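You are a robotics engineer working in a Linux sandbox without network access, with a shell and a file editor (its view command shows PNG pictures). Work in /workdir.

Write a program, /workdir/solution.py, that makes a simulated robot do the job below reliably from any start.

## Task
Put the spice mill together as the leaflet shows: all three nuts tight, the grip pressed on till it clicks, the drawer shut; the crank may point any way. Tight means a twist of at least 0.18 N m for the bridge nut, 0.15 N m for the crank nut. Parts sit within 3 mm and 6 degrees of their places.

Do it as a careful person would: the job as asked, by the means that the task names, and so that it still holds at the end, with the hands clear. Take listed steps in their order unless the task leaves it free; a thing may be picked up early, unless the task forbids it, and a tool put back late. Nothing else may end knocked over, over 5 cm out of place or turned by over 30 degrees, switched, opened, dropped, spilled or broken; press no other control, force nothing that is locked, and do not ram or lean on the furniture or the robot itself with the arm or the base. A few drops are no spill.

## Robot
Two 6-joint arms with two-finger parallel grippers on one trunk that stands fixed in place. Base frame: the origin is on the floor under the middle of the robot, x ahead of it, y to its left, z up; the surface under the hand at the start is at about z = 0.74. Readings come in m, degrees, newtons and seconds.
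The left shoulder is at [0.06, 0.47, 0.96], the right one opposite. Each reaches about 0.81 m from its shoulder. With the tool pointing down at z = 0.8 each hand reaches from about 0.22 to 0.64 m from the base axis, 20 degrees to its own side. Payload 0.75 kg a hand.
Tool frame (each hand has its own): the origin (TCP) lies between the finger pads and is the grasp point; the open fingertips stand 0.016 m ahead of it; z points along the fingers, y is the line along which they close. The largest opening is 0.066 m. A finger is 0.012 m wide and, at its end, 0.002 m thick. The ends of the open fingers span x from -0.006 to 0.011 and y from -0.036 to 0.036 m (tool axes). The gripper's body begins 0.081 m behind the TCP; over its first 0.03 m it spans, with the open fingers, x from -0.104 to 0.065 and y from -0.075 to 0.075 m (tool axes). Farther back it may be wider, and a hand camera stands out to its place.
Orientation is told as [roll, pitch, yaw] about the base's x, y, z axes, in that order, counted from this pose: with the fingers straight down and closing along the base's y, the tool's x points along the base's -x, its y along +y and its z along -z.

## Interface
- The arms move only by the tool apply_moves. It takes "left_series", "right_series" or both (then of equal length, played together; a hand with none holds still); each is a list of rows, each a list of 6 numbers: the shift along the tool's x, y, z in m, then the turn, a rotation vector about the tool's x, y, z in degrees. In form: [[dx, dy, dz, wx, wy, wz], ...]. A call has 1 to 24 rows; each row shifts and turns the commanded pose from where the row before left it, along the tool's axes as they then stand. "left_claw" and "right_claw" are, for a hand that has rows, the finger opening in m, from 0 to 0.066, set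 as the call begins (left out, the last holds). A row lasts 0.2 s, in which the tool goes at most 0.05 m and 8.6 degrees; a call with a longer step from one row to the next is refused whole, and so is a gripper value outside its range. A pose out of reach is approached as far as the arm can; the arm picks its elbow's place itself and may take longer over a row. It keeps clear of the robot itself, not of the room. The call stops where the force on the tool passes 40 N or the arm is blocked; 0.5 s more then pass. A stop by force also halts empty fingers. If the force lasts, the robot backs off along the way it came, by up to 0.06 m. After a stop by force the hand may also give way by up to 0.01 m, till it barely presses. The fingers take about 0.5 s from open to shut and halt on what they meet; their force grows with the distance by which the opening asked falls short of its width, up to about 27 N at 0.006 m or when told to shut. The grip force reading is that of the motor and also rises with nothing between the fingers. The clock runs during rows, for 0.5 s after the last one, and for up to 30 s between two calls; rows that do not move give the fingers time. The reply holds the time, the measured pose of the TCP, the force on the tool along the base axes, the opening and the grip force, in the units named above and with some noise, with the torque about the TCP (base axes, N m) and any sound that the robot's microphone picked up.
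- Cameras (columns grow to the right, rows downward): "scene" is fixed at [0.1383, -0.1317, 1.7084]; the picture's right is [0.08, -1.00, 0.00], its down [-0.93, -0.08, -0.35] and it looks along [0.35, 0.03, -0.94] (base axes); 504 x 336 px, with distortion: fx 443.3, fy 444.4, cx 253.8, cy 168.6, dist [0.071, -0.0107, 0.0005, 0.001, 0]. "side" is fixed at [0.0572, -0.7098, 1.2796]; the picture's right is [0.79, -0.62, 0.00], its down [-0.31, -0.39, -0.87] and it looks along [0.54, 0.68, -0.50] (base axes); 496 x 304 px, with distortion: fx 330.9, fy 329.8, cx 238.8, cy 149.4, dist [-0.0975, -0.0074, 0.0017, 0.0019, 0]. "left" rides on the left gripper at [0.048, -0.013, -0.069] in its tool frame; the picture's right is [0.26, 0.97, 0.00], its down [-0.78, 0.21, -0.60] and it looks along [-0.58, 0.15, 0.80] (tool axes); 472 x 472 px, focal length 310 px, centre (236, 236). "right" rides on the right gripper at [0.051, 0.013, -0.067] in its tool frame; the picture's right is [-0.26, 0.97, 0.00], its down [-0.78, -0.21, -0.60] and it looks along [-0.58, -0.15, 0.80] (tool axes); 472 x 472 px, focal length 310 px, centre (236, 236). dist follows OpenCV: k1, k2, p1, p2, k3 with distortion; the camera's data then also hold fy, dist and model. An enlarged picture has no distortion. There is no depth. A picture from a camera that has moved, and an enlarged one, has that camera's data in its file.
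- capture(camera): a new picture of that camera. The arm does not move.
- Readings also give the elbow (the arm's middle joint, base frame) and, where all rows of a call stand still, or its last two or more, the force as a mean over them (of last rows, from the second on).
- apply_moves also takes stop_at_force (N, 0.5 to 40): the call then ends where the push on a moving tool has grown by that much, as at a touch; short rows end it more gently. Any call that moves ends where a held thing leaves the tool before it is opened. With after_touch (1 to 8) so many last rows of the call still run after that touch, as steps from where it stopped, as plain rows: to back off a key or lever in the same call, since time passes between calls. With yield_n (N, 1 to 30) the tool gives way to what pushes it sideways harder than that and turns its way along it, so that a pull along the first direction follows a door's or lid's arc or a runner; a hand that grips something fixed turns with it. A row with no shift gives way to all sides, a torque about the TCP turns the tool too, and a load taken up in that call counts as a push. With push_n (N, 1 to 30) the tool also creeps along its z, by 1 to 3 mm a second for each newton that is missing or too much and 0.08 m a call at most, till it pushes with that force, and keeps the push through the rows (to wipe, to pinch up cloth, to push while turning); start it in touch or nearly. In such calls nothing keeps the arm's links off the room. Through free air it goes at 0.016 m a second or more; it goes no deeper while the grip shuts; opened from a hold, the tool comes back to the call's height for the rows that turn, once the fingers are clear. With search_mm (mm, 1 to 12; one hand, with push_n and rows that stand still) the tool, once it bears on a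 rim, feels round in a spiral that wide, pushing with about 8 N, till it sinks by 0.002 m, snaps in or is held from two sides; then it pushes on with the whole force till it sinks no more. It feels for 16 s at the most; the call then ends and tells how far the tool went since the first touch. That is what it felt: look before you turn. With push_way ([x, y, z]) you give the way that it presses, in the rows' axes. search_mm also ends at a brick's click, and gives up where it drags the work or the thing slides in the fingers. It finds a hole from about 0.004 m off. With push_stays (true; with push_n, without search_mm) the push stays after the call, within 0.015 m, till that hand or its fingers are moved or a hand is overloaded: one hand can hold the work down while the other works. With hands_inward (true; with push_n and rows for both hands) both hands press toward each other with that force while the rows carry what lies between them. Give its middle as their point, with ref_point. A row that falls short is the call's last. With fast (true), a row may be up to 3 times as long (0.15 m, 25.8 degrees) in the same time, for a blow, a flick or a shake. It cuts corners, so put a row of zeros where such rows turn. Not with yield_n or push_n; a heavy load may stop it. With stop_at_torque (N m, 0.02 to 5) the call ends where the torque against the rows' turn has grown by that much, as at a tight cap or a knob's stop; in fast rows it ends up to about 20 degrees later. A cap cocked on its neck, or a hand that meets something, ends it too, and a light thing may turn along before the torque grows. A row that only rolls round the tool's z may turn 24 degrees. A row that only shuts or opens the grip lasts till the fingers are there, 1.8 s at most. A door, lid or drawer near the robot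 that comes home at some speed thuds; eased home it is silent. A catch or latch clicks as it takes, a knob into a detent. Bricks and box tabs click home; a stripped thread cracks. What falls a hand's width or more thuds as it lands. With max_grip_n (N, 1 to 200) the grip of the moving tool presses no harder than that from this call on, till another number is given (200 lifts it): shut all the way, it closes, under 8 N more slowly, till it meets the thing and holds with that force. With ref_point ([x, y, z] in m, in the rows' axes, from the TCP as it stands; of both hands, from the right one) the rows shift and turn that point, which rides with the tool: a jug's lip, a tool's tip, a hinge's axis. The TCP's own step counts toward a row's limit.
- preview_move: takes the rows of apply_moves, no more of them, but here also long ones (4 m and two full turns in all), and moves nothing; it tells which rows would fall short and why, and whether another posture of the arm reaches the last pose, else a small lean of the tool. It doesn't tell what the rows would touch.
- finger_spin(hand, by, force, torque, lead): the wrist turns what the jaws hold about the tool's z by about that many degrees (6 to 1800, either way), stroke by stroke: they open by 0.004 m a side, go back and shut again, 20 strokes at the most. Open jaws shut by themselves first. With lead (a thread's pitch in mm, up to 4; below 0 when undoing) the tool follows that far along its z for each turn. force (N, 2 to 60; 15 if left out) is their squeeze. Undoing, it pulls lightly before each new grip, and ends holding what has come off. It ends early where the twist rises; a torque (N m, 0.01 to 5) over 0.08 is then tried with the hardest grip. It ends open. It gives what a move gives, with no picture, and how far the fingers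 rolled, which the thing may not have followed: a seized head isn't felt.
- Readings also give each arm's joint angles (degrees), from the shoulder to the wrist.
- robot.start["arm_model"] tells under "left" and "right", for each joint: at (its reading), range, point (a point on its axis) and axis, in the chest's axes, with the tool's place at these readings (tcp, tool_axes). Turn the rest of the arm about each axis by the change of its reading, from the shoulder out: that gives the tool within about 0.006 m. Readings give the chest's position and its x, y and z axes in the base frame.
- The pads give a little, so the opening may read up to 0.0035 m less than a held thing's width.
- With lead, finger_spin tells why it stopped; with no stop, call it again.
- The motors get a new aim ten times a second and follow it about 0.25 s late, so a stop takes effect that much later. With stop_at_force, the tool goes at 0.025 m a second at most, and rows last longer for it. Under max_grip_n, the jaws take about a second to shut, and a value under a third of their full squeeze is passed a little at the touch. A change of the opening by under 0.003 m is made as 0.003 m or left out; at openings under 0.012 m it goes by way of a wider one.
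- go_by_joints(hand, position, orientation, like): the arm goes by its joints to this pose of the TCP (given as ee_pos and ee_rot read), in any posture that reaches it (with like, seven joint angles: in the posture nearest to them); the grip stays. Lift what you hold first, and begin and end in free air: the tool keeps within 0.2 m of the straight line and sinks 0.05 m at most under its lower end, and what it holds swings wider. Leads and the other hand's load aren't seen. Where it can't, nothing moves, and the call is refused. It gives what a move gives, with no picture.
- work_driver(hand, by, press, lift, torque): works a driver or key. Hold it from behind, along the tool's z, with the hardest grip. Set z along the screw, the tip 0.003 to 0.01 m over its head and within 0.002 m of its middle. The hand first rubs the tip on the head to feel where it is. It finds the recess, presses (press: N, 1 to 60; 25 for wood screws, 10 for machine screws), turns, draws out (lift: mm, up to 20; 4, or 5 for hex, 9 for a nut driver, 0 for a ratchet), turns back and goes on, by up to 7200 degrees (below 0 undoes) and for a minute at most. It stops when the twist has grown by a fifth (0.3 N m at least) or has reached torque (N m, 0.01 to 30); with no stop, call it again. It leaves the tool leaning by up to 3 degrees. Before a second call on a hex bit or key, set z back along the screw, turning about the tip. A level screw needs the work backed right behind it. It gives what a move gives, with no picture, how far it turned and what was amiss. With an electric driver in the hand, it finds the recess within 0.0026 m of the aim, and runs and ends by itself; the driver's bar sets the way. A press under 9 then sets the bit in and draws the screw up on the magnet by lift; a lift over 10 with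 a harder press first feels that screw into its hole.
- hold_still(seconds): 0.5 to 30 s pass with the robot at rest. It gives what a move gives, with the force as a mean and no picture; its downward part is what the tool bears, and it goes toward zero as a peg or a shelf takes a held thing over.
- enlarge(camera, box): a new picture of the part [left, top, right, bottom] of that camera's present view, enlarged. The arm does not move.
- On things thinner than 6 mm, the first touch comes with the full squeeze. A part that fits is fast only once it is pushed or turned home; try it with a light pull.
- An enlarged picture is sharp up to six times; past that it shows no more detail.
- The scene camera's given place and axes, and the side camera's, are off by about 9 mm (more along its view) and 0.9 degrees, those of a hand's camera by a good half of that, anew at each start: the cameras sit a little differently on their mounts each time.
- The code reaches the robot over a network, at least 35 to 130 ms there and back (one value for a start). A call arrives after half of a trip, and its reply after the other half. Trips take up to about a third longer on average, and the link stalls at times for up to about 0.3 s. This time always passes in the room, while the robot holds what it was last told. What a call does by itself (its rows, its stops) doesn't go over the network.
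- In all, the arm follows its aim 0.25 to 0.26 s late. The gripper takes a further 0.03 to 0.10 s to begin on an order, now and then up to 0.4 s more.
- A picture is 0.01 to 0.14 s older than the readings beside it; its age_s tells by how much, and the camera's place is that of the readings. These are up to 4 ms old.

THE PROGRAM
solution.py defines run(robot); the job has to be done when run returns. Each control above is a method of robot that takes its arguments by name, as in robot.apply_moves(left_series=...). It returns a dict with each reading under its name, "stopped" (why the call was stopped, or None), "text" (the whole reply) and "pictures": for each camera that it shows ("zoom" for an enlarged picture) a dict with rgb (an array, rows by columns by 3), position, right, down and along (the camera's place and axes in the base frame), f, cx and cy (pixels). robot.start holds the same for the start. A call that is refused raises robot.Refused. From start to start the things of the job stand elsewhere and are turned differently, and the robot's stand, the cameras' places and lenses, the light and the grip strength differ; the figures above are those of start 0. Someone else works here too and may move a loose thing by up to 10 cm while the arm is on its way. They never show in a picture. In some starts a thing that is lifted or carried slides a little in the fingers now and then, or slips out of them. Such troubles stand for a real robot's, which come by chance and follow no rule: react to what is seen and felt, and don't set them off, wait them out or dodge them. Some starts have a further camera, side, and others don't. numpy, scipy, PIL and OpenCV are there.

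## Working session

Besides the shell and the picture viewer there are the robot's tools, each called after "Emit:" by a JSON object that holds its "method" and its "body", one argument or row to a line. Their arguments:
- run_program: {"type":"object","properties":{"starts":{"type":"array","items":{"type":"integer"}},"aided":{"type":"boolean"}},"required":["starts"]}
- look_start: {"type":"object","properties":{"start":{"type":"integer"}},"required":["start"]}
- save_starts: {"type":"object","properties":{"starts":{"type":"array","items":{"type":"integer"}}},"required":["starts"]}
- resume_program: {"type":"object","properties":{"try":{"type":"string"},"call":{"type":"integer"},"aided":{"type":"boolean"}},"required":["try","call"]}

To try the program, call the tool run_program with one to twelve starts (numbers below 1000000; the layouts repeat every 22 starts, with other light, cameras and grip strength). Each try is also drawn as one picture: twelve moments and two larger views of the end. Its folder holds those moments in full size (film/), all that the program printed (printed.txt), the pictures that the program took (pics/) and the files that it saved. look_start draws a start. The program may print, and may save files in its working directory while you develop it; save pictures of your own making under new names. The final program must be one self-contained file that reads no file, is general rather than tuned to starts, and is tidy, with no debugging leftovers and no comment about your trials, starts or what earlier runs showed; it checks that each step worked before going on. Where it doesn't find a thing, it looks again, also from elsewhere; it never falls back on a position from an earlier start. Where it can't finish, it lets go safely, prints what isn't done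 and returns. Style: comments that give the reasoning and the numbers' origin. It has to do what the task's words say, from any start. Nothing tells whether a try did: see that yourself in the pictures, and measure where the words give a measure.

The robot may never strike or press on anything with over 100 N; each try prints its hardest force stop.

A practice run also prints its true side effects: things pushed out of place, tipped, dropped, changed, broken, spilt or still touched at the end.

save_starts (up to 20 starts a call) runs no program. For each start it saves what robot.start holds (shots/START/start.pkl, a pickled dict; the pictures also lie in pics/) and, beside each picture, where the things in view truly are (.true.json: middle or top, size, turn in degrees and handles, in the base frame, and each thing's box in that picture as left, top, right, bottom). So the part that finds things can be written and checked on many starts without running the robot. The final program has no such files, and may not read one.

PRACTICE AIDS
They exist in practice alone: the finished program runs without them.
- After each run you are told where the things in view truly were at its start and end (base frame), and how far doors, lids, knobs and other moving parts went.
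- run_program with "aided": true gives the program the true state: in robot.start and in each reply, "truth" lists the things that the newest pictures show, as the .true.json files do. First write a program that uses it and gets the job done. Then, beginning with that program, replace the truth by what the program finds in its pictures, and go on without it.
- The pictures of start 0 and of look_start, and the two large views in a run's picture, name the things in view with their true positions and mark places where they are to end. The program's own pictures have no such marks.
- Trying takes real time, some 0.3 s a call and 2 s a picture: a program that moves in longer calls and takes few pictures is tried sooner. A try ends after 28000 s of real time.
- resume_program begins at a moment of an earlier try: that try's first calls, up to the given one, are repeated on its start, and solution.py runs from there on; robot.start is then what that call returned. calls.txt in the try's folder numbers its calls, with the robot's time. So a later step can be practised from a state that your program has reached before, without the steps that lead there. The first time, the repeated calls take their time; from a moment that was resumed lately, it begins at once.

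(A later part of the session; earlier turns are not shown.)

```bash
cd /workdir && cat src/90_job.py
```

```text
# ---------------------------------------------------------------------------------------------------------------
# The leaflet's steps.  Each can be begun again after a mishap.
# ---------------------------------------------------------------------------------------------------------------

DRAWER_SEAT, BRIDGE_SEAT = shift(-6, 0, PORCH), shift(z=108) @ turn(2, 90)
NUT_SEATS = shift(0, STUD_Y, 122), shift(0, -STUD_Y, 122)
CRANK_SEAT, CAP_SEAT = shift(z=144), shift(z=156)
SAGGING = shift(z=0.4) @ turn(1, 5.5)       # the crank, till the cap clamps it
# The twists to stop at, well over the task's 0.18 and 0.15 N m; the fingers slip at about 0.35.
NUT_TWIST, CAP_TWIST = 0.26, 0.22


class Job(Fitter):
    team = None     # the hold that steadies the crank

    def fitted(self, kind, seat=None):
        """The part of a kind that is on the mill, or on the thread over a seat; None if there is none."""
        for thing in self.things:
            if thing.kind == kind and not thing.loose and (seat is None or norm((thing.pose - seat)[:2, 3]) < 5):
                return thing

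    def in_place(self, kind, seat):
        """The part that is on a seat, or None.  One that is lost, and isn't on the table, may have fallen there."""
        if kind in self.missing():
            self.survey()
        for arm in sorted(self.arms, key=lambda arm: norm(arm.shoulder - seat[:3, 3])):
            if kind in self.missing() and not self.fitted(kind, seat) and not arm.held:
                thing, P = Thing(kind, seat), self.outlook(arm, seat[:3, 3] + (0, 0, 25))
                if P is not None:
                    self.travel(arm, P, OPEN)
                    if self.see_seated(arm, thing, shift(z=THREAD * (kind in THREADED)) @ seat) > 0.55:
                        self.things.append(thing)
        return self.fitted(kind, seat)

    def find_bearings(self):
        for arm in self.arms:
            arm.swing(PARKED[arm.side], OPEN)
        self.find_mill()
        self.survey(by_hand=False)
        for arm in self.arms:
            self.calibrate(arm)
            self.park(arm)
        for thing in [t for t in self.things if not t.sure]:
            self.attempt(f'make out the {thing.kind}', partial(self.inspect, thing))
        if self.missing():
            self.survey()

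    def start_drawer(self):
        """Slides the drawer a third of the way in, as far as the fingers on its sides allow."""
        # Its back dips a little, so that it feels the porch and stays well under the lintel.
        begun = shift(-52, 0, PORCH + 1.5) @ turn(1, 3)
        leave, lane = partial(hold_on_mill, [begun], (-42, 0, 0)), Room(self.lane())
        apart = {t: lane.distance(apply(t.pose, t.shape.points), 99) for t in self.movable() if t.kind != 'drawer'}
        for thing in sorted(apart, key=apart.get):
            room = Room([t for t in self.things if t.kind != 'drawer'])
            cramped = all(effort(leave(arm, grasp, room)) > 3 for arm in self.arms for grasp in grasps_for('drawer'))
            if apart[thing] < (40 if cramped else 0) and not self.put_aside(thing):
                self.free(thing)
        hold = self.fetch('drawer', leave)
        arm, self.seen = hold.arm, np.eye(4)

        def tool(x, z=0):
            return self.seen @ shift(x, 0, z) @ begun @ inv(arm.held[1])

        self.travel(arm, tool(-52, 40))
        self.lower(arm, tool(-48, 12), step=10)
        # The opening is 2 mm wider than the drawer and 10 mm higher.  Later attempts aim a little beside.
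        for aside, height in ((0, 1), (0, 0), (1, 1), (-1, 0), (2, 0), (-2, 1)):
            self.align(arm, self.mill)
            self.see_held(arm)
            self.seen = shift(y=aside) @ self.seen
            arm.settle(tool(-46, 7), 1, 3, 3)
            self.lower(arm, tool(-44, height), step=3, feel=0)
            if self.push(arm, tool(0, height + 0.5), 3.5) < 8:
                self.lower(arm, tool(0, -2), step=2, feel=0)
                drawer, left = arm.held[0], (tool(0) - arm.pose)[0, 3]
                self.let_go(arm, OPEN)
                drawer.pose, drawer.loose = shift(-52 - left, 0, PORCH), False
                return
            arm.line(tool(-48, 3), 5)
            self.lift(arm, 9)
        raise Trouble('the drawer did not go into its opening')

    def shut_drawer(self):
        """Pushes on its front with the fingers wide astride the knob: they slide 7 mm aside, and must not hook it."""
        drawer = self.fitted('drawer')
        room = self.room(drawer)
        grasps = [Grasp(lean((-36, 0, 14), azimuth, tilt) @ shift(z=-16), 34, 42, (abs(tilt - 52) + abs(azimuth)) / 30)
                  for tilt in (38, 45, 52, 60) for azimuth in (0, -15, 15)]
        hold = min((hold_on_mill([shift(-8) @ DRAWER_SEAT], (-52, 0, 0), arm, grasp, room)
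                    for arm in self.arms for grasp in grasps),
                   key=lambda h: h.cost + h.grasp.cost)
        if hold.cost == np.inf:
            raise Trouble('no hand can push the drawer')
        arm = hold.arm
        self.travel(arm, shift(-14, 0, 35) @ drawer.pose @ hold.grasp.pose, hold.grasp.opening)
        self.align(arm, self.mill)
        self.lower(arm, self.seen @ shift(-12) @ drawer.pose @ hold.grasp.pose, step=8)
        # The aim lies 8 mm beyond shut, and the corners of the tilted fingertips stand 3 mm ahead of their middle.
        left = self.push(arm, self.seen @ shift(8) @ DRAWER_SEAT @ hold.grasp.pose, 6) - 11
        arm.line(shift(-40, 0, 30) @ arm.pose, 8)
        drawer.pose = shift(-max(left, 0)) @ DRAWER_SEAT
        found = self.see_fitted(arm, drawer, (3, 1, 0.5, 0.5, 0.5, 1))
        print('  SHUT', left, round(found.score, 2), gap(DRAWER_SEAT, found.pose))  # dbg
        if found.score > 0.45:
            left = (DRAWER_SEAT - found.pose)[0, 3]
        drawer.pose = shift(-max(left, 0)) @ DRAWER_SEAT
        if left > 2.5:
            raise Trouble(f'the drawer stands {left:.0f} mm open')

    def fetch_for(self, kind, seat, dislike=lambda arm, grasp: 0):
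        """Fetches a part that goes straight down onto its seat."""
        way = WAYS[kind]

        def leave(arm, grasp, room):
            hold = hold_on_mill([shift(z=way.depth) @ seat @ turn(2, a) for a in spins(kind)],
                                (0, 0, way.rise - way.depth), arm, grasp, room)
            hold.cost += dislike(arm, grasp)
            return hold

        hold = self.fetch(kind, leave)
        hold.pose = shift(z=-way.depth) @ hold.pose
        return hold

    def place(self, kind, seat):
        if not self.in_place(kind, seat):
            hold = self.fetch_for(kind, seat)
            self.insert(hold, self.mill)
            self.release(hold, hold.pose)

    def fit_spindle(self):
        """Before it goes in for good, the spindle serves to draw out what no hand can get at, in either hand."""
        def dislike(arm, grasp):
            # Held high up, it keeps the hand above the mill's studs.
            return np.inf if arm in used else rake * ((88 - grasp.pose[2, 3]) / 6 + abs(147 - slant(grasp.pose)) / 10)

        if self.in_place('spindle', shift(z=RECESS)):
            return
        if self.missing():
            self.survey()
        if not any(arm.held for arm in self.arms):
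            self.bring_near(self.arms)
        used, rake = [], bool(self.stranded())
        while not used or (len(used) < 2 and self.stranded(np.inf)):
            if used:
                self.fitted('spindle').loose = True
            hold = self.fetch_for('spindle', shift(z=RECESS), dislike)
            used.append(hold.arm)
            self.bring_near([hold.arm])
            self.insert(hold, self.mill)
            self.release(hold, hold.pose)

    def fit_nut(self, seat, torque):
        nut = self.in_place('nut', seat)
        if nut:
            hold = self.reach_nut(nut, seat, self.arms)
        else:
            hold = self.fetch('nut', partial(hold_for_turning, seat))
            nut = self.start_nut(hold, self.mill)
        self.screw(hold, nut, torque)

    def fit_crank(self):
        """The crank is laid so that it points where a hand can steady it."""
        if self.fitted('crank') or (self.team and self.in_place('crank', self.team.pose @ SAGGING)):
            return
        teams = [self.teamwork(CRANK_SEAT @ turn(2, a)) for a in range(105, 256, 15)]
        print('  TEAMS', [(round(heading(t.pose[:2, 0])), round(t.cost, 1)) for t in teams])  # dbg
        least = min(team.cost for team in teams)

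        def leave(arm, grasp, room):
            holds = [hold_on_mill([team.pose], (0, 0, WAYS['crank'].rise), arm, grasp, room) for team in teams]
            for hold, team in zip(holds, teams):
                hold.cost, hold.team = hold.cost + team.cost - least, team
            return min(holds, key=lambda h: h.cost)

        if least == np.inf:
            raise Trouble('no hand can steady the crank')
        hold = self.fetch('crank', leave)
        crank, self.team = hold.arm.held[0], hold.team
        self.insert(hold, self.fitted('spindle'))
        self.release(hold, hold.pose @ SAGGING)
        crank.pose = hold.pose

    def fit_cap(self):
        """The spindle would turn along with the cap, so the other hand steadies the crank meanwhile."""
        crank, cap = self.fitted('crank'), self.in_place('cap', CAP_SEAT)
        self.find_crank(crank)
        if abs(gap(crank.pose, self.team.pose)[5]) > 15:
            team = self.teamwork(crank.pose)
            self.team = team if team.cost < np.inf else self.team
        holder, turner = self.team.arm, self.other(self.team.arm)

        def leave(arm, grasp, room):
            if arm is holder:
                return Hold(np.inf, arm, grasp, None)
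            hand = Thing('hand', self.team.pose @ self.team.grasp.pose)
            return hold_for_turning(CAP_SEAT, arm, grasp, room + Room([hand]))

        hold = None if cap else self.fetch('cap', leave)
        try:
            self.steady(crank, self.team)
            if cap:
                hold = self.reach_nut(cap, CAP_SEAT, [turner])
            else:
                cap = self.start_nut(hold, self.fitted('spindle'))
            # Till the crank is clamped, only the spindle's friction holds it; a push of 8 mm, some 6 N, is enough.
            self.screw(hold, cap, CAP_TWIST, press=8)
        finally:
            self.attempt('take a hand away', partial(self.clear, turner))
            self.things = [t for t in self.things if t.kind != 'hand']
            holder.jaws(40)
            self.lift(holder, 32)

    def fit_grip(self):
        crank = self.fitted('crank')
        self.find_crank(crank)
        seat = crank.pose @ shift(PIN, 0, 9.7)
        if self.in_place('grip', seat):         # it fell onto the pin, so it hasn't clicked
            self.fitted('grip').loose = True
        # A hand that points upward can hardly see the crank.
        hold = self.fetch_for('grip', seat, lambda arm, grasp: max(100 - slant(grasp.pose), 0) / 15)
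        arm = hold.arm
        self.insert(hold, crank)
        # It clicks at about 16 N; the arm gives some 2 mm for each newton.
        arm.heard, clicked = '', False
        for _ in range(14):
            way = gap(arm.pose, self.seen @ hold.pose @ inv(arm.held[1])) / 2
            if way[2] > 2 and not arm.bearing:      # it has gone by the pin
                break
            way[2] = -6
            arm.line(arm.leant(moved(arm.pose, way)), 2)
            print('    press', way, arm.force, arm.heard)  # dbg
            clicked = 'snap' in arm.heard or 'click' in arm.heard
            if clicked or arm.force[2] > 32:
                break
        arm.ease()
        if not clicked and not self.caught(arm):
            self.lift(arm, 25)
            raise Trouble('the grip did not click')
        grip = arm.held[0]
        self.let_go(arm, hold.grasp.opening)
        self.see_seated(arm, grip, seat)
        grip.loose = False

    def steps(self):
        return [
            ('find the mill and its parts', self.find_bearings),
            ('put the drawer in', self.start_drawer),
            ('shut the drawer', self.shut_drawer),
            ('stand the spindle in the body', self.fit_spindle),
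            ('put the ring burr on', partial(self.place, 'ring', shift(z=RECESS))),
            ('put the hopper on', partial(self.place, 'hopper', shift(z=TOP))),
            ('put the bridge on', partial(self.place, 'bridge', BRIDGE_SEAT)),
            # One nut tightened alone would tip the bridge over the hopper's rim.
            ('run the first bridge nut down', partial(self.fit_nut, NUT_SEATS[0], None)),
            ('tighten the second bridge nut', partial(self.fit_nut, NUT_SEATS[1], NUT_TWIST)),
            ('tighten the first bridge nut', partial(self.fit_nut, NUT_SEATS[0], NUT_TWIST)),
            ('put the crank on', self.fit_crank),
            ('tighten the crank nut', self.fit_cap),
            ('press the grip on', self.fit_grip),
        ]

    def clear(self, arm):
        """Takes a hand away from wherever it is, with what it holds, and parks it."""
        if abs(arm.joints - PARKED[arm.side]).max() > 6:
            if arm.held:
                self.lift(arm, 30)
            elif self.room().clearance(arm.pose, arm.width) < 15:
                self.withdraw(arm)
            self.park(arm)

    def attempt(self, name, action):
        """Tells whether an action worked."""
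        try:
            action()
            return True
        except Exception as trouble:        # whatever it is, the hands still have to be brought to safety
            print(f'Trying to {name}: {trouble}.')
            if not isinstance(trouble, Trouble): __import__('traceback').print_exc(file=__import__('sys').stdout)  # dbg
            if getattr(trouble, 'lost', None):
                self.forget(trouble.lost)
            return False

    def recover(self):
        """Parks the hands that hold nothing."""
        for arm in self.arms:
            if arm.held is None:
                if arm.width < 55:
                    self.attempt('open a hand', partial(arm.jaws, arm.width + 10))
                self.attempt('take a hand away', partial(self.clear, arm))

    def work(self, steps):
        """Does the steps in order, each with up to twenty attempts.  Gives those that are left."""
        for i, (name, step) in enumerate(steps):
            for self.setbacks in range(20):
                if self.attempt(name, step):
                    break
                self.recover()
            else:
                return steps[i:]
        return []

    def finish(self):
        """Leaves both hands empty and clear of the work."""
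        for arm in self.arms:
            if arm.held:
                self.attempt('put a part down', partial(self.put_down, arm))
        self.recover()


def run(robot):
    job = Job(robot)
    left = job.work(job.steps())
    job.finish()
    print('Not done: ' + '; '.join(name for name, _ in left) + '.' if left else 'The mill is put together.')
```

Emit:
{"method": "run_program", "body": {
  "starts": [96,102,104,105,106,107,110,111,112,113,98,100]
}}

```text
start 96: the program ran to its end; ended at 2073 s after 1387 calls; force stops 0; side effects: none; picture: runs/053_start96/film.png
truly, at the start (base frame, m): spice drawer middle [0.391, 0.101, 0.756], turned -33.0 degrees; burr spindle middle [0.6, 0.162, 0.805], turned -66.0 degrees; ring burr middle [0.439, 0.233, 0.753], turned -159.0 degrees; copper hopper middle [0.558, 0.285, 0.757], turned 126.0 degrees; mill bridge middle [0.561, -0.208, 0.747], turned -147.0 degrees; mill crank middle [0.495, 0.125, 0.752], turned 82.0 degrees; bridge nut middle [0.414, -0.172, 0.748], turned 9.0 degrees; bridge nut middle [0.415, -0.334, 0.748], turned -96.0 degrees; crank nut middle [0.472, -0.228, 0.749], turned 13.0 degrees; crank grip middle [0.46, -0.067, 0.752], turned 105.0 degrees; spindle block middle [0.6, 0.162, 0.749], turned -66.0 degrees
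truly, at the end (base frame, m): spice drawer middle [0.572, -0.02, 0.764], turned -90.0 degrees; burr spindle middle [0.587, -0.019, 0.846], turned 127.0 degrees; ring burr middle [0.586, -0.02, 0.811], turned 55.0 degrees; copper hopper middle [0.586, -0.02, 0.831], turned 25.0 degrees; mill bridge middle [0.586, -0.019, 0.855], turned -90.0 degrees; mill crank middle [0.571, 0.011, 0.896], turned 118.0 degrees; bridge nut middle [0.587, 0.028, 0.87], turned 136.0 degrees; bridge nut middle [0.587, -0.068, 0.87], turned 44.0 degrees; crank nut middle [0.586, -0.018, 0.905], turned -139.0 degrees; crank grip middle [0.554, 0.043, 0.91], turned 140.0 degrees; drip dish middle [0.387, 0.54, 0.748], turned -90.0 degrees; steel infuser middle [0.497, 0.51, 0.763], turned -90.0 degrees; small oak shelf middle [0.488, 0.66, 0.747], turned -90.0 degrees
1 -0.21] 8.9 [ 1.  -0.1  1.6]
    sink [-0.23 -0.22 13.8  -0.45  0.08 -0.14] 11.1 [-1.9  2.   4.5]
    sink [-0.03 -0.22 13.81 -0.55  0.09 -0.13] 14.1 [-1.8  1.2  4.8]
    sink [ 0.37 -0.42 13.6  -0.79  0.29  0.12] 16.9 [-3.1  2.6  8.1]
  LEFT grip 15.5 13.6 [ 0.37 -0.42 13.6  -0.79  0.29  0.12]
   see 1345 mill 0.00 n0 d [0. 0. 0. 0. 0. 0.]
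   see 1345 crank 0.71 n76 d [ 0.19 -0.47  0.75 -0.11 -0.07  5.7 ]
   see 1346 grip 0.96 n225 d [ 0.01  0.15 -0.01  0.39 -0.03  0.05]
   see 1346 grip 0.96 n225 d [ 0.01  0.16 -0.01  0.4  -0.03  0.05]
    sink [ 0.8   0.51  9.65 -0.09 -0.26  0.05] 3.7 [ 1.8 -0.6 -0.6]
    sink [ 1.24  0.22 10.75 -0.42 -0.77 -0.02] 7.8 [ 1.6  0.  -1.3]
    sink [ 0.92  0.21 10.65 -0.38 -0.35 -0.05] 10.7 [ 1.5 -1.2 -1.6]
    sink [ 1.13  0.42 10.35 -0.34 -0.62  0.  ] 13.4 [ 1.6 -0.3 -1. ]
    sink [ 0.73  0.52  9.96 -0.26 -0.47 -0.18] 16.0 [-3.7  1.1  0.3]
    sink [ 1.41  1.51  8.15 -0.12 -0.13  0.18] 0 [-1.3  1.2  1.2]
    sink [ 1.35  1.11  6.16 -0.18 -0.35 -0.05] 0 [-1.  -0.5  1.4]
    sink [ 1.15  1.31  5.16 -0.09 -0.27 -0.14] 2.0 [-0.3 -0.1  0.4]
    sink [0.73 1.3  0.77 0.16 0.54 0.09] 0 [-0.7  0.4  1.2]
    sink [-0.79  0.45 13.95  0.18 -0.08  0.  ] 2.8 [-0.4  0.3  0.7]
    sink [-0.37  0.46 14.04  0.02 -0.32  0.07] 5.9 [-0.5 -0.1  1.6]
    sink [ 0.45  2.35  8.15 -0.01  0.42  0.2 ] 0 [-2.2  0.9 -0.2]
    sink [0.16 2.14 5.26 0.16 0.56 0.23] 0 [-1.1  1.   0.9]
    sink [0.4  1.65 3.55 0.13 0.23 0.18] 0 [0.  0.4 0.8]
    sink [0.82 1.65 1.05 0.02 0.24 0.19] 0 [-0.3  2.   3. ]
  LEFT grip 15.5 1.1 [0.82 1.65 1.05 0.02 0.24 0.19]
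   see 1368 grip 0.95 n225 d [-0.    0.07 -0.01  0.14 -0.01 -0.02]
   see 1368 grip 0.95 n226 d [-0.    0.07 -0.01  0.15 -0.01  0.12]
  FOLLOWED [-0.17  1.54  2.13  0.28  0.13  0.2 ]
    press [ 0.06 -0.7  -6.   -0.14 -0.07 -0.1 ] [-5.2  5.8  7.6] 
    press [-2.36 -1.83 -6.    0.19 -0.2  -0.41] [-1.9  4.2  7.1] 
    press [-2.89 -1.93 -6.    0.43  0.13 -0.37] [-3.6  5.3 12.2] 
    press [-3.15 -1.98 -6.    0.46  0.24 -0.35] [-1.5  6.4 14.2] 
   ! 1373 {'heard': 'snap'}
    press [-3.21 -2.04 -6.    0.55  0.33 -0.39] [-0.6  4.9 14.7] snap
   see 1381 mill 0.00 n0 d [0. 0. 0. 0. 0. 0.]
   see 1381 grip 0.09 n53 d [ 0.39  0.14 -0.87  0.03 -0.19  0.  ]
   see 1382 mill 0.00 n0 d [0. 0. 0. 0. 0. 0.]
   see 1382 grip 0.97 n57 d [-12.99  -2.38   1.09  -0.94  -0.42  -0.  ]
  SEATED grip 0.97 57 [-12.99  -2.38   1.09  -0.94  -0.42  -0.  ]
CHECKPOINT 12 call 1383 t 2063.9 wall 1592
END t 2073.3 calls 1387 wall 1597

start 102: the program ran to its end; ended at 1752 s after 1101 calls; force stops 0; side effects: none; picture: runs/053_start102/film.png
truly, at the start (base frame, m): spice drawer middle [0.322, 0.294, 0.756], turned 159.0 degrees; burr spindle middle [0.455, 0.296, 0.805], turned -62.0 degrees; ring burr middle [0.619, 0.24, 0.753], turned 31.0 degrees; copper hopper middle [0.467, 0.441, 0.757], turned -157.0 degrees; mill bridge middle [0.571, -0.136, 0.747], turned -84.0 degrees; mill crank middle [0.257, 0.047, 0.752], turned -172.0 degrees; bridge nut middle [0.408, -0.2, 0.748], turned 82.0 degrees; bridge nut middle [0.48, -0.242, 0.748], turned -51.0 degrees; crank nut middle [0.287, -0.211, 0.749], turned 50.0 degrees; crank grip middle [0.628, 0.01, 0.752], turned -34.0 degrees; spindle block middle [0.455, 0.296, 0.749], turned -62.0 degrees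; leaflet middle [0.778, 0.122, 0.873], turned -91.0 degrees
truly, at the end (base frame, m): spice drawer middle [0.471, 0.081, 0.764], turned -90.0 degrees; burr spindle middle [0.486, 0.08, 0.846], turned 14.0 degrees; ring burr middle [0.486, 0.08, 0.811], turned -16.0 degrees; copper hopper middle [0.486, 0.079, 0.831], turned 146.0 degrees; mill bridge middle [0.486, 0.08, 0.855], turned -90.0 degrees; mill crank middle [0.454, 0.07, 0.896], turned -161.0 degrees; bridge nut middle [0.487, 0.032, 0.87], turned -29.0 degrees; bridge nut middle [0.487, 0.128, 0.87], turned -14.0 degrees; crank nut middle [0.486, 0.08, 0.905], turned 11.0 degrees; crank grip middle [0.42, 0.058, 0.91], turned -157.0 degrees; steel infuser middle [0.397, 0.61, 0.763], turned -90.0 degrees; drip dish middle [0.287, 0.64, 0.748], turned -90.0 degrees; cacao vial middle [0.477, -0.62, 0.784], turned -69.0 degrees; drip nozzle middle [0.521, 0.61, 0.768], turned -90.0 degrees; water tank middle [0.527, 0.69, 0.791], turned -90.0 degrees; small oak shelf middle [0.388, 0.76, 0.747], turned -90.0 degrees
d [-0.05 -0.12  0.04 -0.28  0.17  0.68]
   see 1049 grip 0.97 n183 d [-0.05 -0.1   0.04 -0.25  0.17  0.79]
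    sink [ 2.58 -2.47 -3.93 -0.67  0.44 -0.18] 0 [1.  1.3 0.6]
    sink [-0.41 -0.29 14.1   0.06 -0.15  0.15] 3.1 [ 0.1 -0.3  3.2]
    sink [-0.41 -0.29 14.    0.06 -0.15  0.15] 6.0 [0.8 1.8 2.9]
    sink [-0.5  -0.09 14.    0.06 -0.15  0.15] 9.0 [0.6 1.5 5.5]
  LEFT grip 15.5 14.0 [-0.5  -0.09 14.    0.06 -0.15  0.15]
   see 1062 mill 0.79 n75 d [-1.2  -0.63 -0.21 -0.05 -0.05 -0.05]
   see 1062 crank 0.80 n72 d [-0.95  0.74  0.15 -0.    0.01  0.42]
   see 1063 grip 0.96 n183 d [-0.03 -0.1   0.01 -0.24  0.07  0.36]
   see 1063 grip 0.96 n183 d [-0.02 -0.04  0.   -0.11  0.07  0.32]
    sink [-0.13  1.66 -0.01 -0.03  0.05 -0.43] 0 [1.7 2.7 0.6]
    sink [-0.48 -0.86 11.17  0.12 -0.16 -0.1 ] 0 [2.1 3.7 0.4]
    sink [-0.45 -0.56 11.49  0.25 -0.19  0.06] 3.3 [-0.1  2.2 -1.2]
    sink [-0.45 -0.46 11.58  0.2  -0.24  0.1 ] 6.4 [-0.1  1.1 -0.8]
    sink [-0.55 -0.34 11.5   0.21 -0.23  0.3 ] 9.3 [-1.1 -1.  -1.3]
    sink [-0.46 -0.34 11.6   0.22 -0.23  0.3 ] 12.4 [-0.6 -1.4 -0.3]
    sink [-0.51 -0.94 10.41  0.07 -0.08  0.11] 0 [-1.6 -3.3 -0.4]
    sink [-0.3  -1.05 10.13  0.13 -0.03  0.06] 2.7 [-1.7 -2.3  0.8]
    sink [-0.46  0.38  8.9   0.35 -0.1  -0.15] 0 [-1.5 -0.2  0.2]
    sink [-0.44 -0.15  3.77 -0.24  0.04  0.16] 0 [-0.9 -1.8  1. ]
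    sink [-0.29  0.69  3.17  0.13 -0.05  0.2 ] 2.4 [-1.   0.6  0.9]
    sink [-0.56  1.84  1.97  0.38 -0.12  0.29] 0 [-1.2 -0.3  2.3]
    sink [-2.1   2.97  1.04  0.38 -0.38  0.53] 0 [-2.3 -0.9  4.8]
  LEFT grip 15.5 1.0 [-2.1   2.97  1.04  0.38 -0.38  0.53]
   see 1082 grip 0.95 n184 d [-0.06 -0.04  0.   -0.12  0.14  0.2 ]
   see 1082 grip 0.95 n184 d [-0.06 -0.05  0.   -0.13  0.14  0.26]
  FOLLOWED [-1.99  3.62  1.06  0.17  0.01  1.07]
    press [ 0.97 -1.73 -6.   -0.08 -0.01 -0.54] [-2.5  0.6  8.6] 
    press [ 1.57 -2.4  -6.   -0.32  0.24 -0.45] [-4.2 -1.8 10.1] 
    press [ 1.88 -2.57 -6.   -0.36  0.26 -0.32] [-3.7  0.6 12.6] 
   ! 1086 {'heard': 'snap'}
    press [ 1.85 -2.99 -6.   -0.62  0.24 -0.13] [-2.9  1.2 16.2] snap
   see 1095 mill 0.77 n142 d [-1.47 -0.34 -0.42 -0.3   0.04 -0.16]
   see 1095 grip 0.15 n42 d [-0.3  -0.37 -1.53  0.09 -0.11  0.  ]
   see 1096 mill 0.73 n144 d [-1.38 -0.34 -0.48 -0.33  0.07 -0.25]
   see 1096 grip 1.00 n42 d [ 1.51 -9.17  2.11  2.89 -1.87  0.  ]
  SEATED grip 1.0 42 [ 1.55 -9.18  2.06  2.89 -1.85 -0.01]
CHECKPOINT 12 call 1097 t 1740.3 wall 1359
END t 1751.6 calls 1101 wall 1364

start 104: the program ran to its end; ended at 1762 s after 1131 calls; force stops 0; side effects: none; picture: runs/053_start104/film.png
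truly, at the start (base frame, m): spice drawer middle [0.392, -0.102, 0.756], turned 46.0 degrees; burr spindle middle [0.624, 0.225, 0.805], turned -71.0 degrees; ring burr middle [0.429, 0.21, 0.753], turned -149.0 degrees; copper hopper middle [0.396, 0.306, 0.757], turned -83.0 degrees; mill bridge middle [0.582, -0.13, 0.747], turned 59.0 degrees; mill crank middle [0.496, -0.291, 0.752], turned -116.0 degrees; bridge nut middle [0.334, 0.127, 0.748], turned -143.0 degrees; bridge nut middle [0.5, -0.137, 0.748], turned -68.0 degrees; crank nut middle [0.571, -0.289, 0.749], turned 66.0 degrees; crank grip middle [0.651, -0.144, 0.752], turned 167.0 degrees; spindle block middle [0.624, 0.225, 0.749], turned -71.0 degrees
truly, at the end (base frame, m): spice drawer middle [0.521, 0.029, 0.764], turned -90.0 degrees; burr spindle middle [0.536, 0.03, 0.846], turned 29.0 degrees; ring burr middle [0.536, 0.03, 0.811], turned 101.0 degrees; copper hopper middle [0.536, 0.029, 0.831], turned -147.0 degrees; mill bridge middle [0.536, 0.03, 0.855], turned 90.0 degrees; mill crank middle [0.502, 0.019, 0.896], turned -161.0 degrees; bridge nut middle [0.537, 0.078, 0.87], turned -141.0 degrees; bridge nut middle [0.537, -0.018, 0.87], turned -34.0 degrees; crank nut middle [0.534, 0.03, 0.905], turned 142.0 degrees; crank grip middle [0.468, 0.008, 0.909], turned -163.0 degrees; drip dish middle [0.337, 0.59, 0.748], turned -90.0 degrees; steel infuser middle [0.447, 0.56, 0.763], turned -90.0 degrees; small oak shelf middle [0.439, 0.71, 0.747], turned -90.0 degrees; cacao vial middle [0.527, -0.67, 0.784], turned -69.0 degrees; tank lid middle [0.322, 0.77, 0.753], turned -90.0 degrees; water tank middle [0.577, 0.64, 0.791], turned -90.0 degrees
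17.59  0.04  0.24  0.12] 2.7 [-1.7 -0.8  0. ]
    sink [-0.24  0.44 16.3  -0.01  0.19  0.06] 0 [0.3 0.3 1.6]
    sink [ 0.11  1.05 15.22  0.22 -0.01  0.07] 0 [-0.6  0.9  4.4]
    sink [ 0.43  1.88 14.79  0.52 -0.44 -0.31] 2.6 [0.6 1.2 7.4]
  LEFT grip 15.5 14.8 [ 0.43  1.88 14.79  0.52 -0.44 -0.31]
   see 1094 mill 0.79 n112 d [-0.14 -1.14  0.57 -0.03  0.1   0.08]
   see 1094 crank 0.78 n130 d [-0.5   0.87 -0.13 -0.01  0.02 -0.7 ]
   see 1095 grip 0.94 n213 d [-0.55 -0.6   0.08 -1.58  1.44 -0.24]
   see 1095 grip 0.94 n214 d [-0.55 -0.6   0.08 -1.59  1.45 -0.26]
    sink [-0.88  2.57  7.37  0.13 -0.    0.02] 3.9 [ 2.4  2.7 -1.1]
    sink [-1.07  1.83  5.96  0.25 -0.02  0.09] 0 [ 2.7  3.5 -0.7]
    sink [-0.89  1.41  5.56  0.4  -0.15  0.09] 2.6 [ 2.2  2.  -0.1]
    sink [-0.6  -0.32  3.92  0.    0.17  0.17] 0 [-0.6 -0.7 -0.8]
    sink [ 0.91 -0.82  4.77  0.04 -0.11 -0.21] 3.9 [-0.1  0.2  0.1]
    sink [ 1.62  0.2   6.21  0.46 -0.55 -0.26] 8.3 [0.6 0.6 0.5]
    sink [ 1.82  0.1   6.01  0.41 -0.61 -0.23] 11.1 [1.2 0.4 0. ]
    sink [ 1.55  0.36  5.6   0.59 -0.39 -0.26] 13.7 [-0.6  0.7  0.7]
    sink [ 1.17  0.09  1.09  0.16 -0.12 -0.23] 0 [-0.3 -1.2 -0.1]
    sink [-0.41  0.33 17.04 -0.07  0.24  0.09] 0 [-1.5 -0.2  0.8]
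    sink [ 0.14  0.46 15.76 -0.08  0.07  0.06] 0 [-0.5  0.1  1.2]
    sink [ 0.21 -0.94 12.22  0.06 -0.1  -0.36] 0 [0.1 0.  0.4]
    sink [ 0.19 -0.22 10.72  0.06 -0.1  -0.35] 0 [0.2 0.5 1.2]
    sink [-0.08 -0.39  8.55  0.18 -0.28 -0.4 ] 0 [ 0.5 -0.1  1.4]
    sink [-0.3  -0.27  4.55  0.03 -0.15 -0.4 ] 0 [-0.9  0.3  1.4]
    sink [-0.54 -0.27  2.57  0.18 -0.28 -0.39] 0 [0.6 0.  2. ]
    sink [-1.88  1.83  1.98  0.33 -0.4  -0.18] 2.4 [-1.9 -3.5  5.1]
  LEFT grip 15.5 2.0 [-1.88  1.83  1.98  0.33 -0.4  -0.18]
   see 1115 grip 0.95 n215 d [-0.06 -0.08  0.01 -0.18  0.12  0.33]
   see 1115 grip 0.96 n208 d [-0.06 -0.11  0.01 -0.28  0.18 -1.44]
  FOLLOWED [-0.85  1.86  1.09  0.08 -0.24  0.16]
    press [ 0.48 -0.9  -6.   -0.04  0.12 -0.08] [-2.  -1.2  5.4] 
    press [ 1.07 -2.14 -6.   -0.4   0.29 -0.27] [-4.3 -1.7  9.1] 
    press [ 1.55 -2.94 -6.   -0.58  0.39 -0.31] [-3.1 -0.5 13.2] 
   ! 1119 {'heard': 'snap'}
    press [ 1.66 -3.05 -6.   -0.58  0.39 -0.27] [-4.7 -1.9 14.5] snap
   see 1127 mill 0.78 n145 d [ 0.48 -0.87  0.04  0.1   0.02 -0.09]
   see 1127 grip 0.53 n48 d [-0.13 -0.02 -1.24 -0.41 -0.3  -0.  ]
  SEATED grip 0.53 48 [-0.13 -0.02 -1.24 -0.41 -0.3  -0.  ]
CHECKPOINT 12 call 1128 t 1755.0 wall 1373
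END t 1762.2 calls 1131 wall 1376

start 105: the program ran to its end; ended at 1802 s after 1210 calls; force stops 0; side effects: none; picture: runs/053_start105/film.png
truly, at the start (base frame, m): spice drawer middle [0.325, 0.358, 0.756], turned -92.0 degrees; burr spindle middle [0.42, 0.256, 0.805], turned -56.0 degrees; ring burr middle [0.329, -0.006, 0.753], turned -39.0 degrees; copper hopper middle [0.329, 0.449, 0.757], turned -155.0 degrees; mill bridge middle [0.589, -0.172, 0.747], turned -11.0 degrees; mill crank middle [0.235, -0.059, 0.752], turned -79.0 degrees; bridge nut middle [0.318, -0.116, 0.748], turned 0.0 degrees; bridge nut middle [0.444, -0.078, 0.748], turned -12.0 degrees; crank nut middle [0.328, -0.317, 0.749], turned -19.0 degrees; crank grip middle [0.45, -0.283, 0.752], turned -114.0 degrees; spindle block middle [0.42, 0.256, 0.749], turned -56.0 degrees
truly, at the end (base frame, m): spice drawer middle [0.471, 0.08, 0.764], turned -90.0 degrees; burr spindle middle [0.487, 0.08, 0.846], turned 178.0 degrees; ring burr middle [0.487, 0.08, 0.811], turned -48.0 degrees; copper hopper middle [0.486, 0.079, 0.831], turned 142.0 degrees; mill bridge middle [0.486, 0.08, 0.855], turned 90.0 degrees; mill crank middle [0.453, 0.076, 0.896], turned -171.0 degrees; bridge nut middle [0.487, 0.128, 0.87], turned 57.0 degrees; bridge nut middle [0.487, 0.032, 0.87], turned -87.0 degrees; crank nut middle [0.486, 0.08, 0.905], turned -131.0 degrees; crank grip middle [0.417, 0.07, 0.91], turned -91.0 degrees; steel infuser middle [0.397, 0.61, 0.763], turned -90.0 degrees; drip dish middle [0.287, 0.64, 0.748], turned -90.0 degrees; cacao vial middle [0.477, -0.62, 0.784], turned -69.0 degrees; drip nozzle middle [0.521, 0.61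, 0.768], turned -90.0 degrees; water tank middle [0.527, 0.69, 0.791], turned -90.0 degrees; small oak shelf middle [0.388, 0.76, 0.747], turned -90.0 degrees
nk [ 1.35  0.65 16.48  0.29 -0.57  0.18] 0 [0.3 0.9 0.9]
    sink [ 0.89  0.41 14.21  0.15  0.14 -0.23] 0 [0.2 0.9 2.5]
    sink [ 0.43  0.78 13.69  0.25 -0.12 -0.17] 2.5 [0.3 1.  6.1]
  LEFT grip 15.5 13.7 [ 0.43  0.78 13.69  0.25 -0.12 -0.17]
   see 1173 mill 0.00 n0 d [0. 0. 0. 0. 0. 0.]
   see 1173 crank 0.76 n135 d [-0.75 -0.28  0.21 -0.05 -0.08 -4.66]
   see 1174 grip 0.94 n217 d [-0.02 -0.04  0.02  0.03 -0.05 -0.01]
   see 1174 grip 0.96 n214 d [-0.04 -0.06  0.02 -0.04  0.02 -0.7 ]
    sink [-0.97  1.82 11.05  0.   -0.33 -0.07] 4.4 [ 2.7  2.9 -1. ]
    sink [-1.35  2.01 11.25  0.02 -0.27  0.1 ] 7.6 [ 2.2  2.7 -0.3]
    sink [-0.72  1.1  10.95  0.11 -0.03  0.09] 10.3 [ 1.4  1.3 -0.4]
    sink [-0.99  1.28 11.15  0.2  -0.06  0.19] 13.5 [1.5 1.8 0.4]
    sink [-1.57  0.97 10.65  0.1  -0.04  0.38] 16.0 [-0.8 -1.3 -0.4]
    sink [-1.78  0.98 10.55  0.01 -0.    0.48] 18.9 [-1.3 -1.4  0.3]
    sink [-1.13  0.62  8.27 -0.2   0.29  0.12] 0 [-1.4 -2.6  0.3]
    sink [-0.67  1.08  8.55  0.03  0.06  0.26] 3.3 [-0.9 -0.5  1.1]
    sink [ 0.17  1.83  7.93  0.24 -0.23  0.22] 5.7 [ 0.8 -0.1  1.4]
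    sink [ 0.42  1.88  4.61  0.32 -0.27  0.1 ] 0 [-0.7  0.3  1.2]
    sink [ 0.67 -0.36 -0.46 -0.32  0.32 -0.11] 0 [-1.  -0.8  0.3]
    sink [ 0.66 -0.74 15.15  0.28 -0.29 -0.06] 0 [1.  1.1 0.6]
    sink [-0.55 -0.63 13.45  0.09 -0.22 -0.05] 0 [-0.3 -0.2  1. ]
    sink [-1.03  0.36 10.45  0.04 -0.06 -0.01] 0 [-0.5 -0.5  1.4]
    sink [-0.96  0.91  9.03  0.22 -0.14  0.07] 0 [-0.4  0.4  0.8]
    sink [-0.9   0.86  5.    0.18 -0.21  0.08] 0 [0.8 0.2 1.6]
    sink [-0.86  1.03  2.49  0.17 -0.21  0.07] 0 [ 0.1 -0.1  0.6]
    sink [-2.04  2.12  1.08  0.15 -0.27  0.19] 0 [-2.3 -2.1  2.4]
  LEFT grip 15.5 1.1 [-2.04  2.12  1.08  0.15 -0.27  0.19]
   see 1194 grip 0.94 n176 d [-0.02 -0.02  0.    0.11 -0.06  0.49]
   see 1194 grip 0.94 n176 d [-0.02 -0.02  0.    0.12 -0.06  0.49]
  FOLLOWED [-1.31  2.65  1.13  0.26 -0.31  0.6 ]
    press [ 0.7  -1.24 -6.   -0.13  0.16 -0.3 ] [-0.7 -0.2  5.3] 
    press [ 1.33 -1.68 -6.   -0.29  0.12 -0.39] [-2.8 -2.  10.4] 
    press [ 1.69 -2.23 -6.   -0.38  0.19 -0.15] [-2.4  1.2 11.1] 
   ! 1198 {'heard': 'snap'}
    press [ 1.64 -2.69 -6.   -0.59  0.3  -0.2 ] [-4.4 -0.7 13.9] snap
   see 1206 mill 0.87 n22 d [ 0.12  1.19 -0.39  0.22  0.33 -0.19]
   see 1206 grip 0.98 n53 d [-2.64  2.05  0.91 -0.1  -0.35  0.  ]
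  SEATED grip 0.98 53 [-2.64  2.05  0.91 -0.1  -0.35  0.  ]
CHECKPOINT 12 call 1207 t 1794.3 wall 1399
END t 1801.6 calls 1210 wall 1403

start 106: the program ran to its end; ended at 2318 s after 1655 calls; force stops 0; side effects: none; picture: runs/053_start106/film.png
truly, at the start (base frame, m): spice drawer middle [0.355, 0.111, 0.756], turned -99.0 degrees; burr spindle middle [0.502, 0.125, 0.805], turned -89.0 degrees; ring burr middle [0.386, 0.218, 0.753], turned 100.0 degrees; copper hopper middle [0.636, 0.3, 0.757], turned -142.0 degrees; mill bridge middle [0.497, -0.31, 0.747], turned 5.0 degrees; mill crank middle [0.45, -0.136, 0.752], turned 20.0 degrees; bridge nut middle [0.341, -0.347, 0.748], turned 18.0 degrees; bridge nut middle [0.362, -0.279, 0.748], turned -166.0 degrees; crank nut middle [0.357, -0.144, 0.749], turned -3.0 degrees; crank grip middle [0.462, 0.028, 0.752], turned -122.0 degrees; spindle block middle [0.502, 0.125, 0.749], turned -89.0 degrees
truly, at the end (base frame, m): spice drawer middle [0.571, -0.02, 0.764], turned -90.0 degrees; burr spindle middle [0.587, -0.02, 0.846], turned 157.0 degrees; ring burr middle [0.587, -0.021, 0.811], turned -43.0 degrees; copper hopper middle [0.587, -0.021, 0.831], turned 159.0 degrees; mill bridge middle [0.586, -0.02, 0.855], turned 90.0 degrees; mill crank middle [0.571, 0.01, 0.896], turned 116.0 degrees; bridge nut middle [0.587, -0.068, 0.87], turned -100.0 degrees; bridge nut middle [0.587, 0.028, 0.87], turned -121.0 degrees; crank nut middle [0.587, -0.02, 0.905], turned -168.0 degrees; crank grip middle [0.555, 0.042, 0.91], turned 90.0 degrees; drip dish middle [0.387, 0.54, 0.748], turned -90.0 degrees; tank lid middle [0.372, 0.72, 0.753], turned -90.0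 degrees; steel infuser middle [0.497, 0.51, 0.763], turned -90.0 degrees; small oak shelf middle [0.489, 0.66, 0.747], turned -90.0 degrees
 -0.34] 2.4 [-1.8  0.9  1.7]
    sink [ 1.22  0.97 14.74  0.15 -0.16  0.06] 4.5 [-1.6  1.1  2.9]
    sink [ 1.4   0.98 14.81 -0.04 -0.2  -0.04] 7.6 [-0.9  0.8  2.7]
    sink [ 1.61  1.18 14.61 -0.07 -0.1   0.09] 10.4 [-1.8  3.   6.3]
  LEFT grip 15.5 14.6 [ 1.61  1.18 14.61 -0.07 -0.1   0.09]
   see 1614 mill 0.63 n155 d [ 0.62  1.58  0.31  0.09 -0.01  0.18]
   see 1614 crank 0.71 n67 d [-0.53  0.27  0.09 -0.03 -0.03 -5.73]
   see 1615 grip 0.91 n202 d [-0.    0.06  0.04  0.08  0.    0.04]
   see 1615 grip 0.91 n202 d [-0.    0.06  0.04  0.08  0.   -0.09]
    sink [-4.27 -1.04  9.32  0.06 -0.05  0.15] 3.4 [-2.2 -0.1 -1. ]
    sink [-4.1  -0.85  9.6   0.08 -0.5  -0.19] 6.6 [ 1.5 -0.4  0.9]
    sink [-3.52 -0.74 10.41 -0.11 -0.59 -0.01] 10.4 [-0.2  0.3 -0.4]
    sink [-3.52 -1.04 10.79 -0.24 -0.45 -0.06] 13.8 [-0.4  0.5  0.5]
    sink [-3.11 -0.75  8.59 -0.02 -0.52 -0.19] 0 [-5.   1.3  0. ]
    sink [-0.99 -0.36  4.17  0.06  0.01  0.17] 0 [-3.9  2.1  0.9]
    sink [ 0.81  0.95  0.7  -0.09  0.27  0.15] 0 [-3.9  1.7  0.4]
    sink [-0.26  0.02 17.21  0.13 -0.19 -0.12] 0 [ 1.4 -0.3  1.1]
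    sink [ 0.03 -0.07 15.61  0.15 -0.25 -0.04] 0 [ 0.9 -0.8  1. ]
    sink [-0.97 -0.27 11.74  0.14  0.27 -0.19] 0 [-0.6 -0.2  0.4]
    sink [-1.28 -0.56  8.19  0.1   0.49 -0.22] 0 [-1.   0.4  0.5]
    sink [-1.   -0.56  6.58  0.12  0.44 -0.35] 0 [-0.2  0.9  1.1]
    sink [-1.22 -0.76  3.45  0.11  0.5  -0.34] 0 [0.  0.  0.2]
    sink [-1.25 -0.84  1.53  0.01  0.53 -0.23] 0 [-0.3  1.4  2.6]
    sink [-0.68 -0.74  1.51 -0.13  0.27 -0.3 ] 2.0 [-1.  -0.2  2.6]
    sink [ 0.39 -0.63  1.39 -0.39  0.1  -0.25] 4.9 [-0.9  1.8  5.5]
  LEFT grip 15.5 1.4 [ 0.39 -0.63  1.39 -0.39  0.1  -0.25]
   see 1638 grip 0.89 n201 d [-0.02  0.03  0.01  0.08  0.06 -0.35]
   see 1638 grip 0.89 n201 d [-0.02  0.03  0.01  0.08  0.06 -0.36]
  FOLLOWED [ 1.27 -0.51  1.98 -0.24  0.17 -0.52]
    press [-0.71  0.19 -6.    0.12 -0.09  0.26] [-1.  3.  8.] 
    press [-1.64 -0.6  -6.    0.4  -0.02 -0.19] [-1.5  3.4 13. ] 
    press [-2.57 -1.16 -6.    0.52  0.12 -0.35] [-2.   5.1 14.2] 
    press [-2.56 -1.41 -6.    0.43  0.27 -0.4 ] [-1.4  4.5 17.8] 
   ! 1643 {'heard': 'snap'}
    press [-2.75 -1.56 -6.    0.39  0.43 -0.35] [-3.1  5.2 18.9] snap
   see 1651 mill 0.74 n158 d [ 1.28  0.79 -0.3  -0.01  0.18  0.1 ]
   see 1651 grip 0.91 n44 d [ 0.41  1.39  1.1   0.81 -0.06 -0.  ]
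  SEATED grip 0.91 44 [ 0.41  1.39  1.1   0.81 -0.06  0.  ]
CHECKPOINT 12 call 1652 t 2310.5 wall 1778
END t 2318.0 calls 1655 wall 1782

start 107: the program ran to its end; ended at 1565 s after 966 calls; force stops 1, the hardest at 40 N; side effects: none; picture: runs/053_start107/film.png
truly, at the start (base frame, m): spice drawer middle [0.273, 0.079, 0.756], turned -177.0 degrees; burr spindle middle [0.508, 0.195, 0.805], turned -84.0 degrees; ring burr middle [0.388, 0.418, 0.753], turned -80.0 degrees; copper hopper middle [0.53, 0.331, 0.757], turned 151.0 degrees; mill bridge middle [0.275, -0.3, 0.747], turned 13.0 degrees; mill crank middle [0.443, -0.194, 0.752], turned 170.0 degrees; bridge nut middle [0.498, -0.089, 0.748], turned 46.0 degrees; bridge nut middle [0.27, -0.368, 0.748], turned 89.0 degrees; crank nut middle [0.339, -0.137, 0.749], turned 132.0 degrees; crank grip middle [0.525, -0.372, 0.752], turned -82.0 degrees; spindle block middle [0.508, 0.195, 0.749], turned -84.0 degrees
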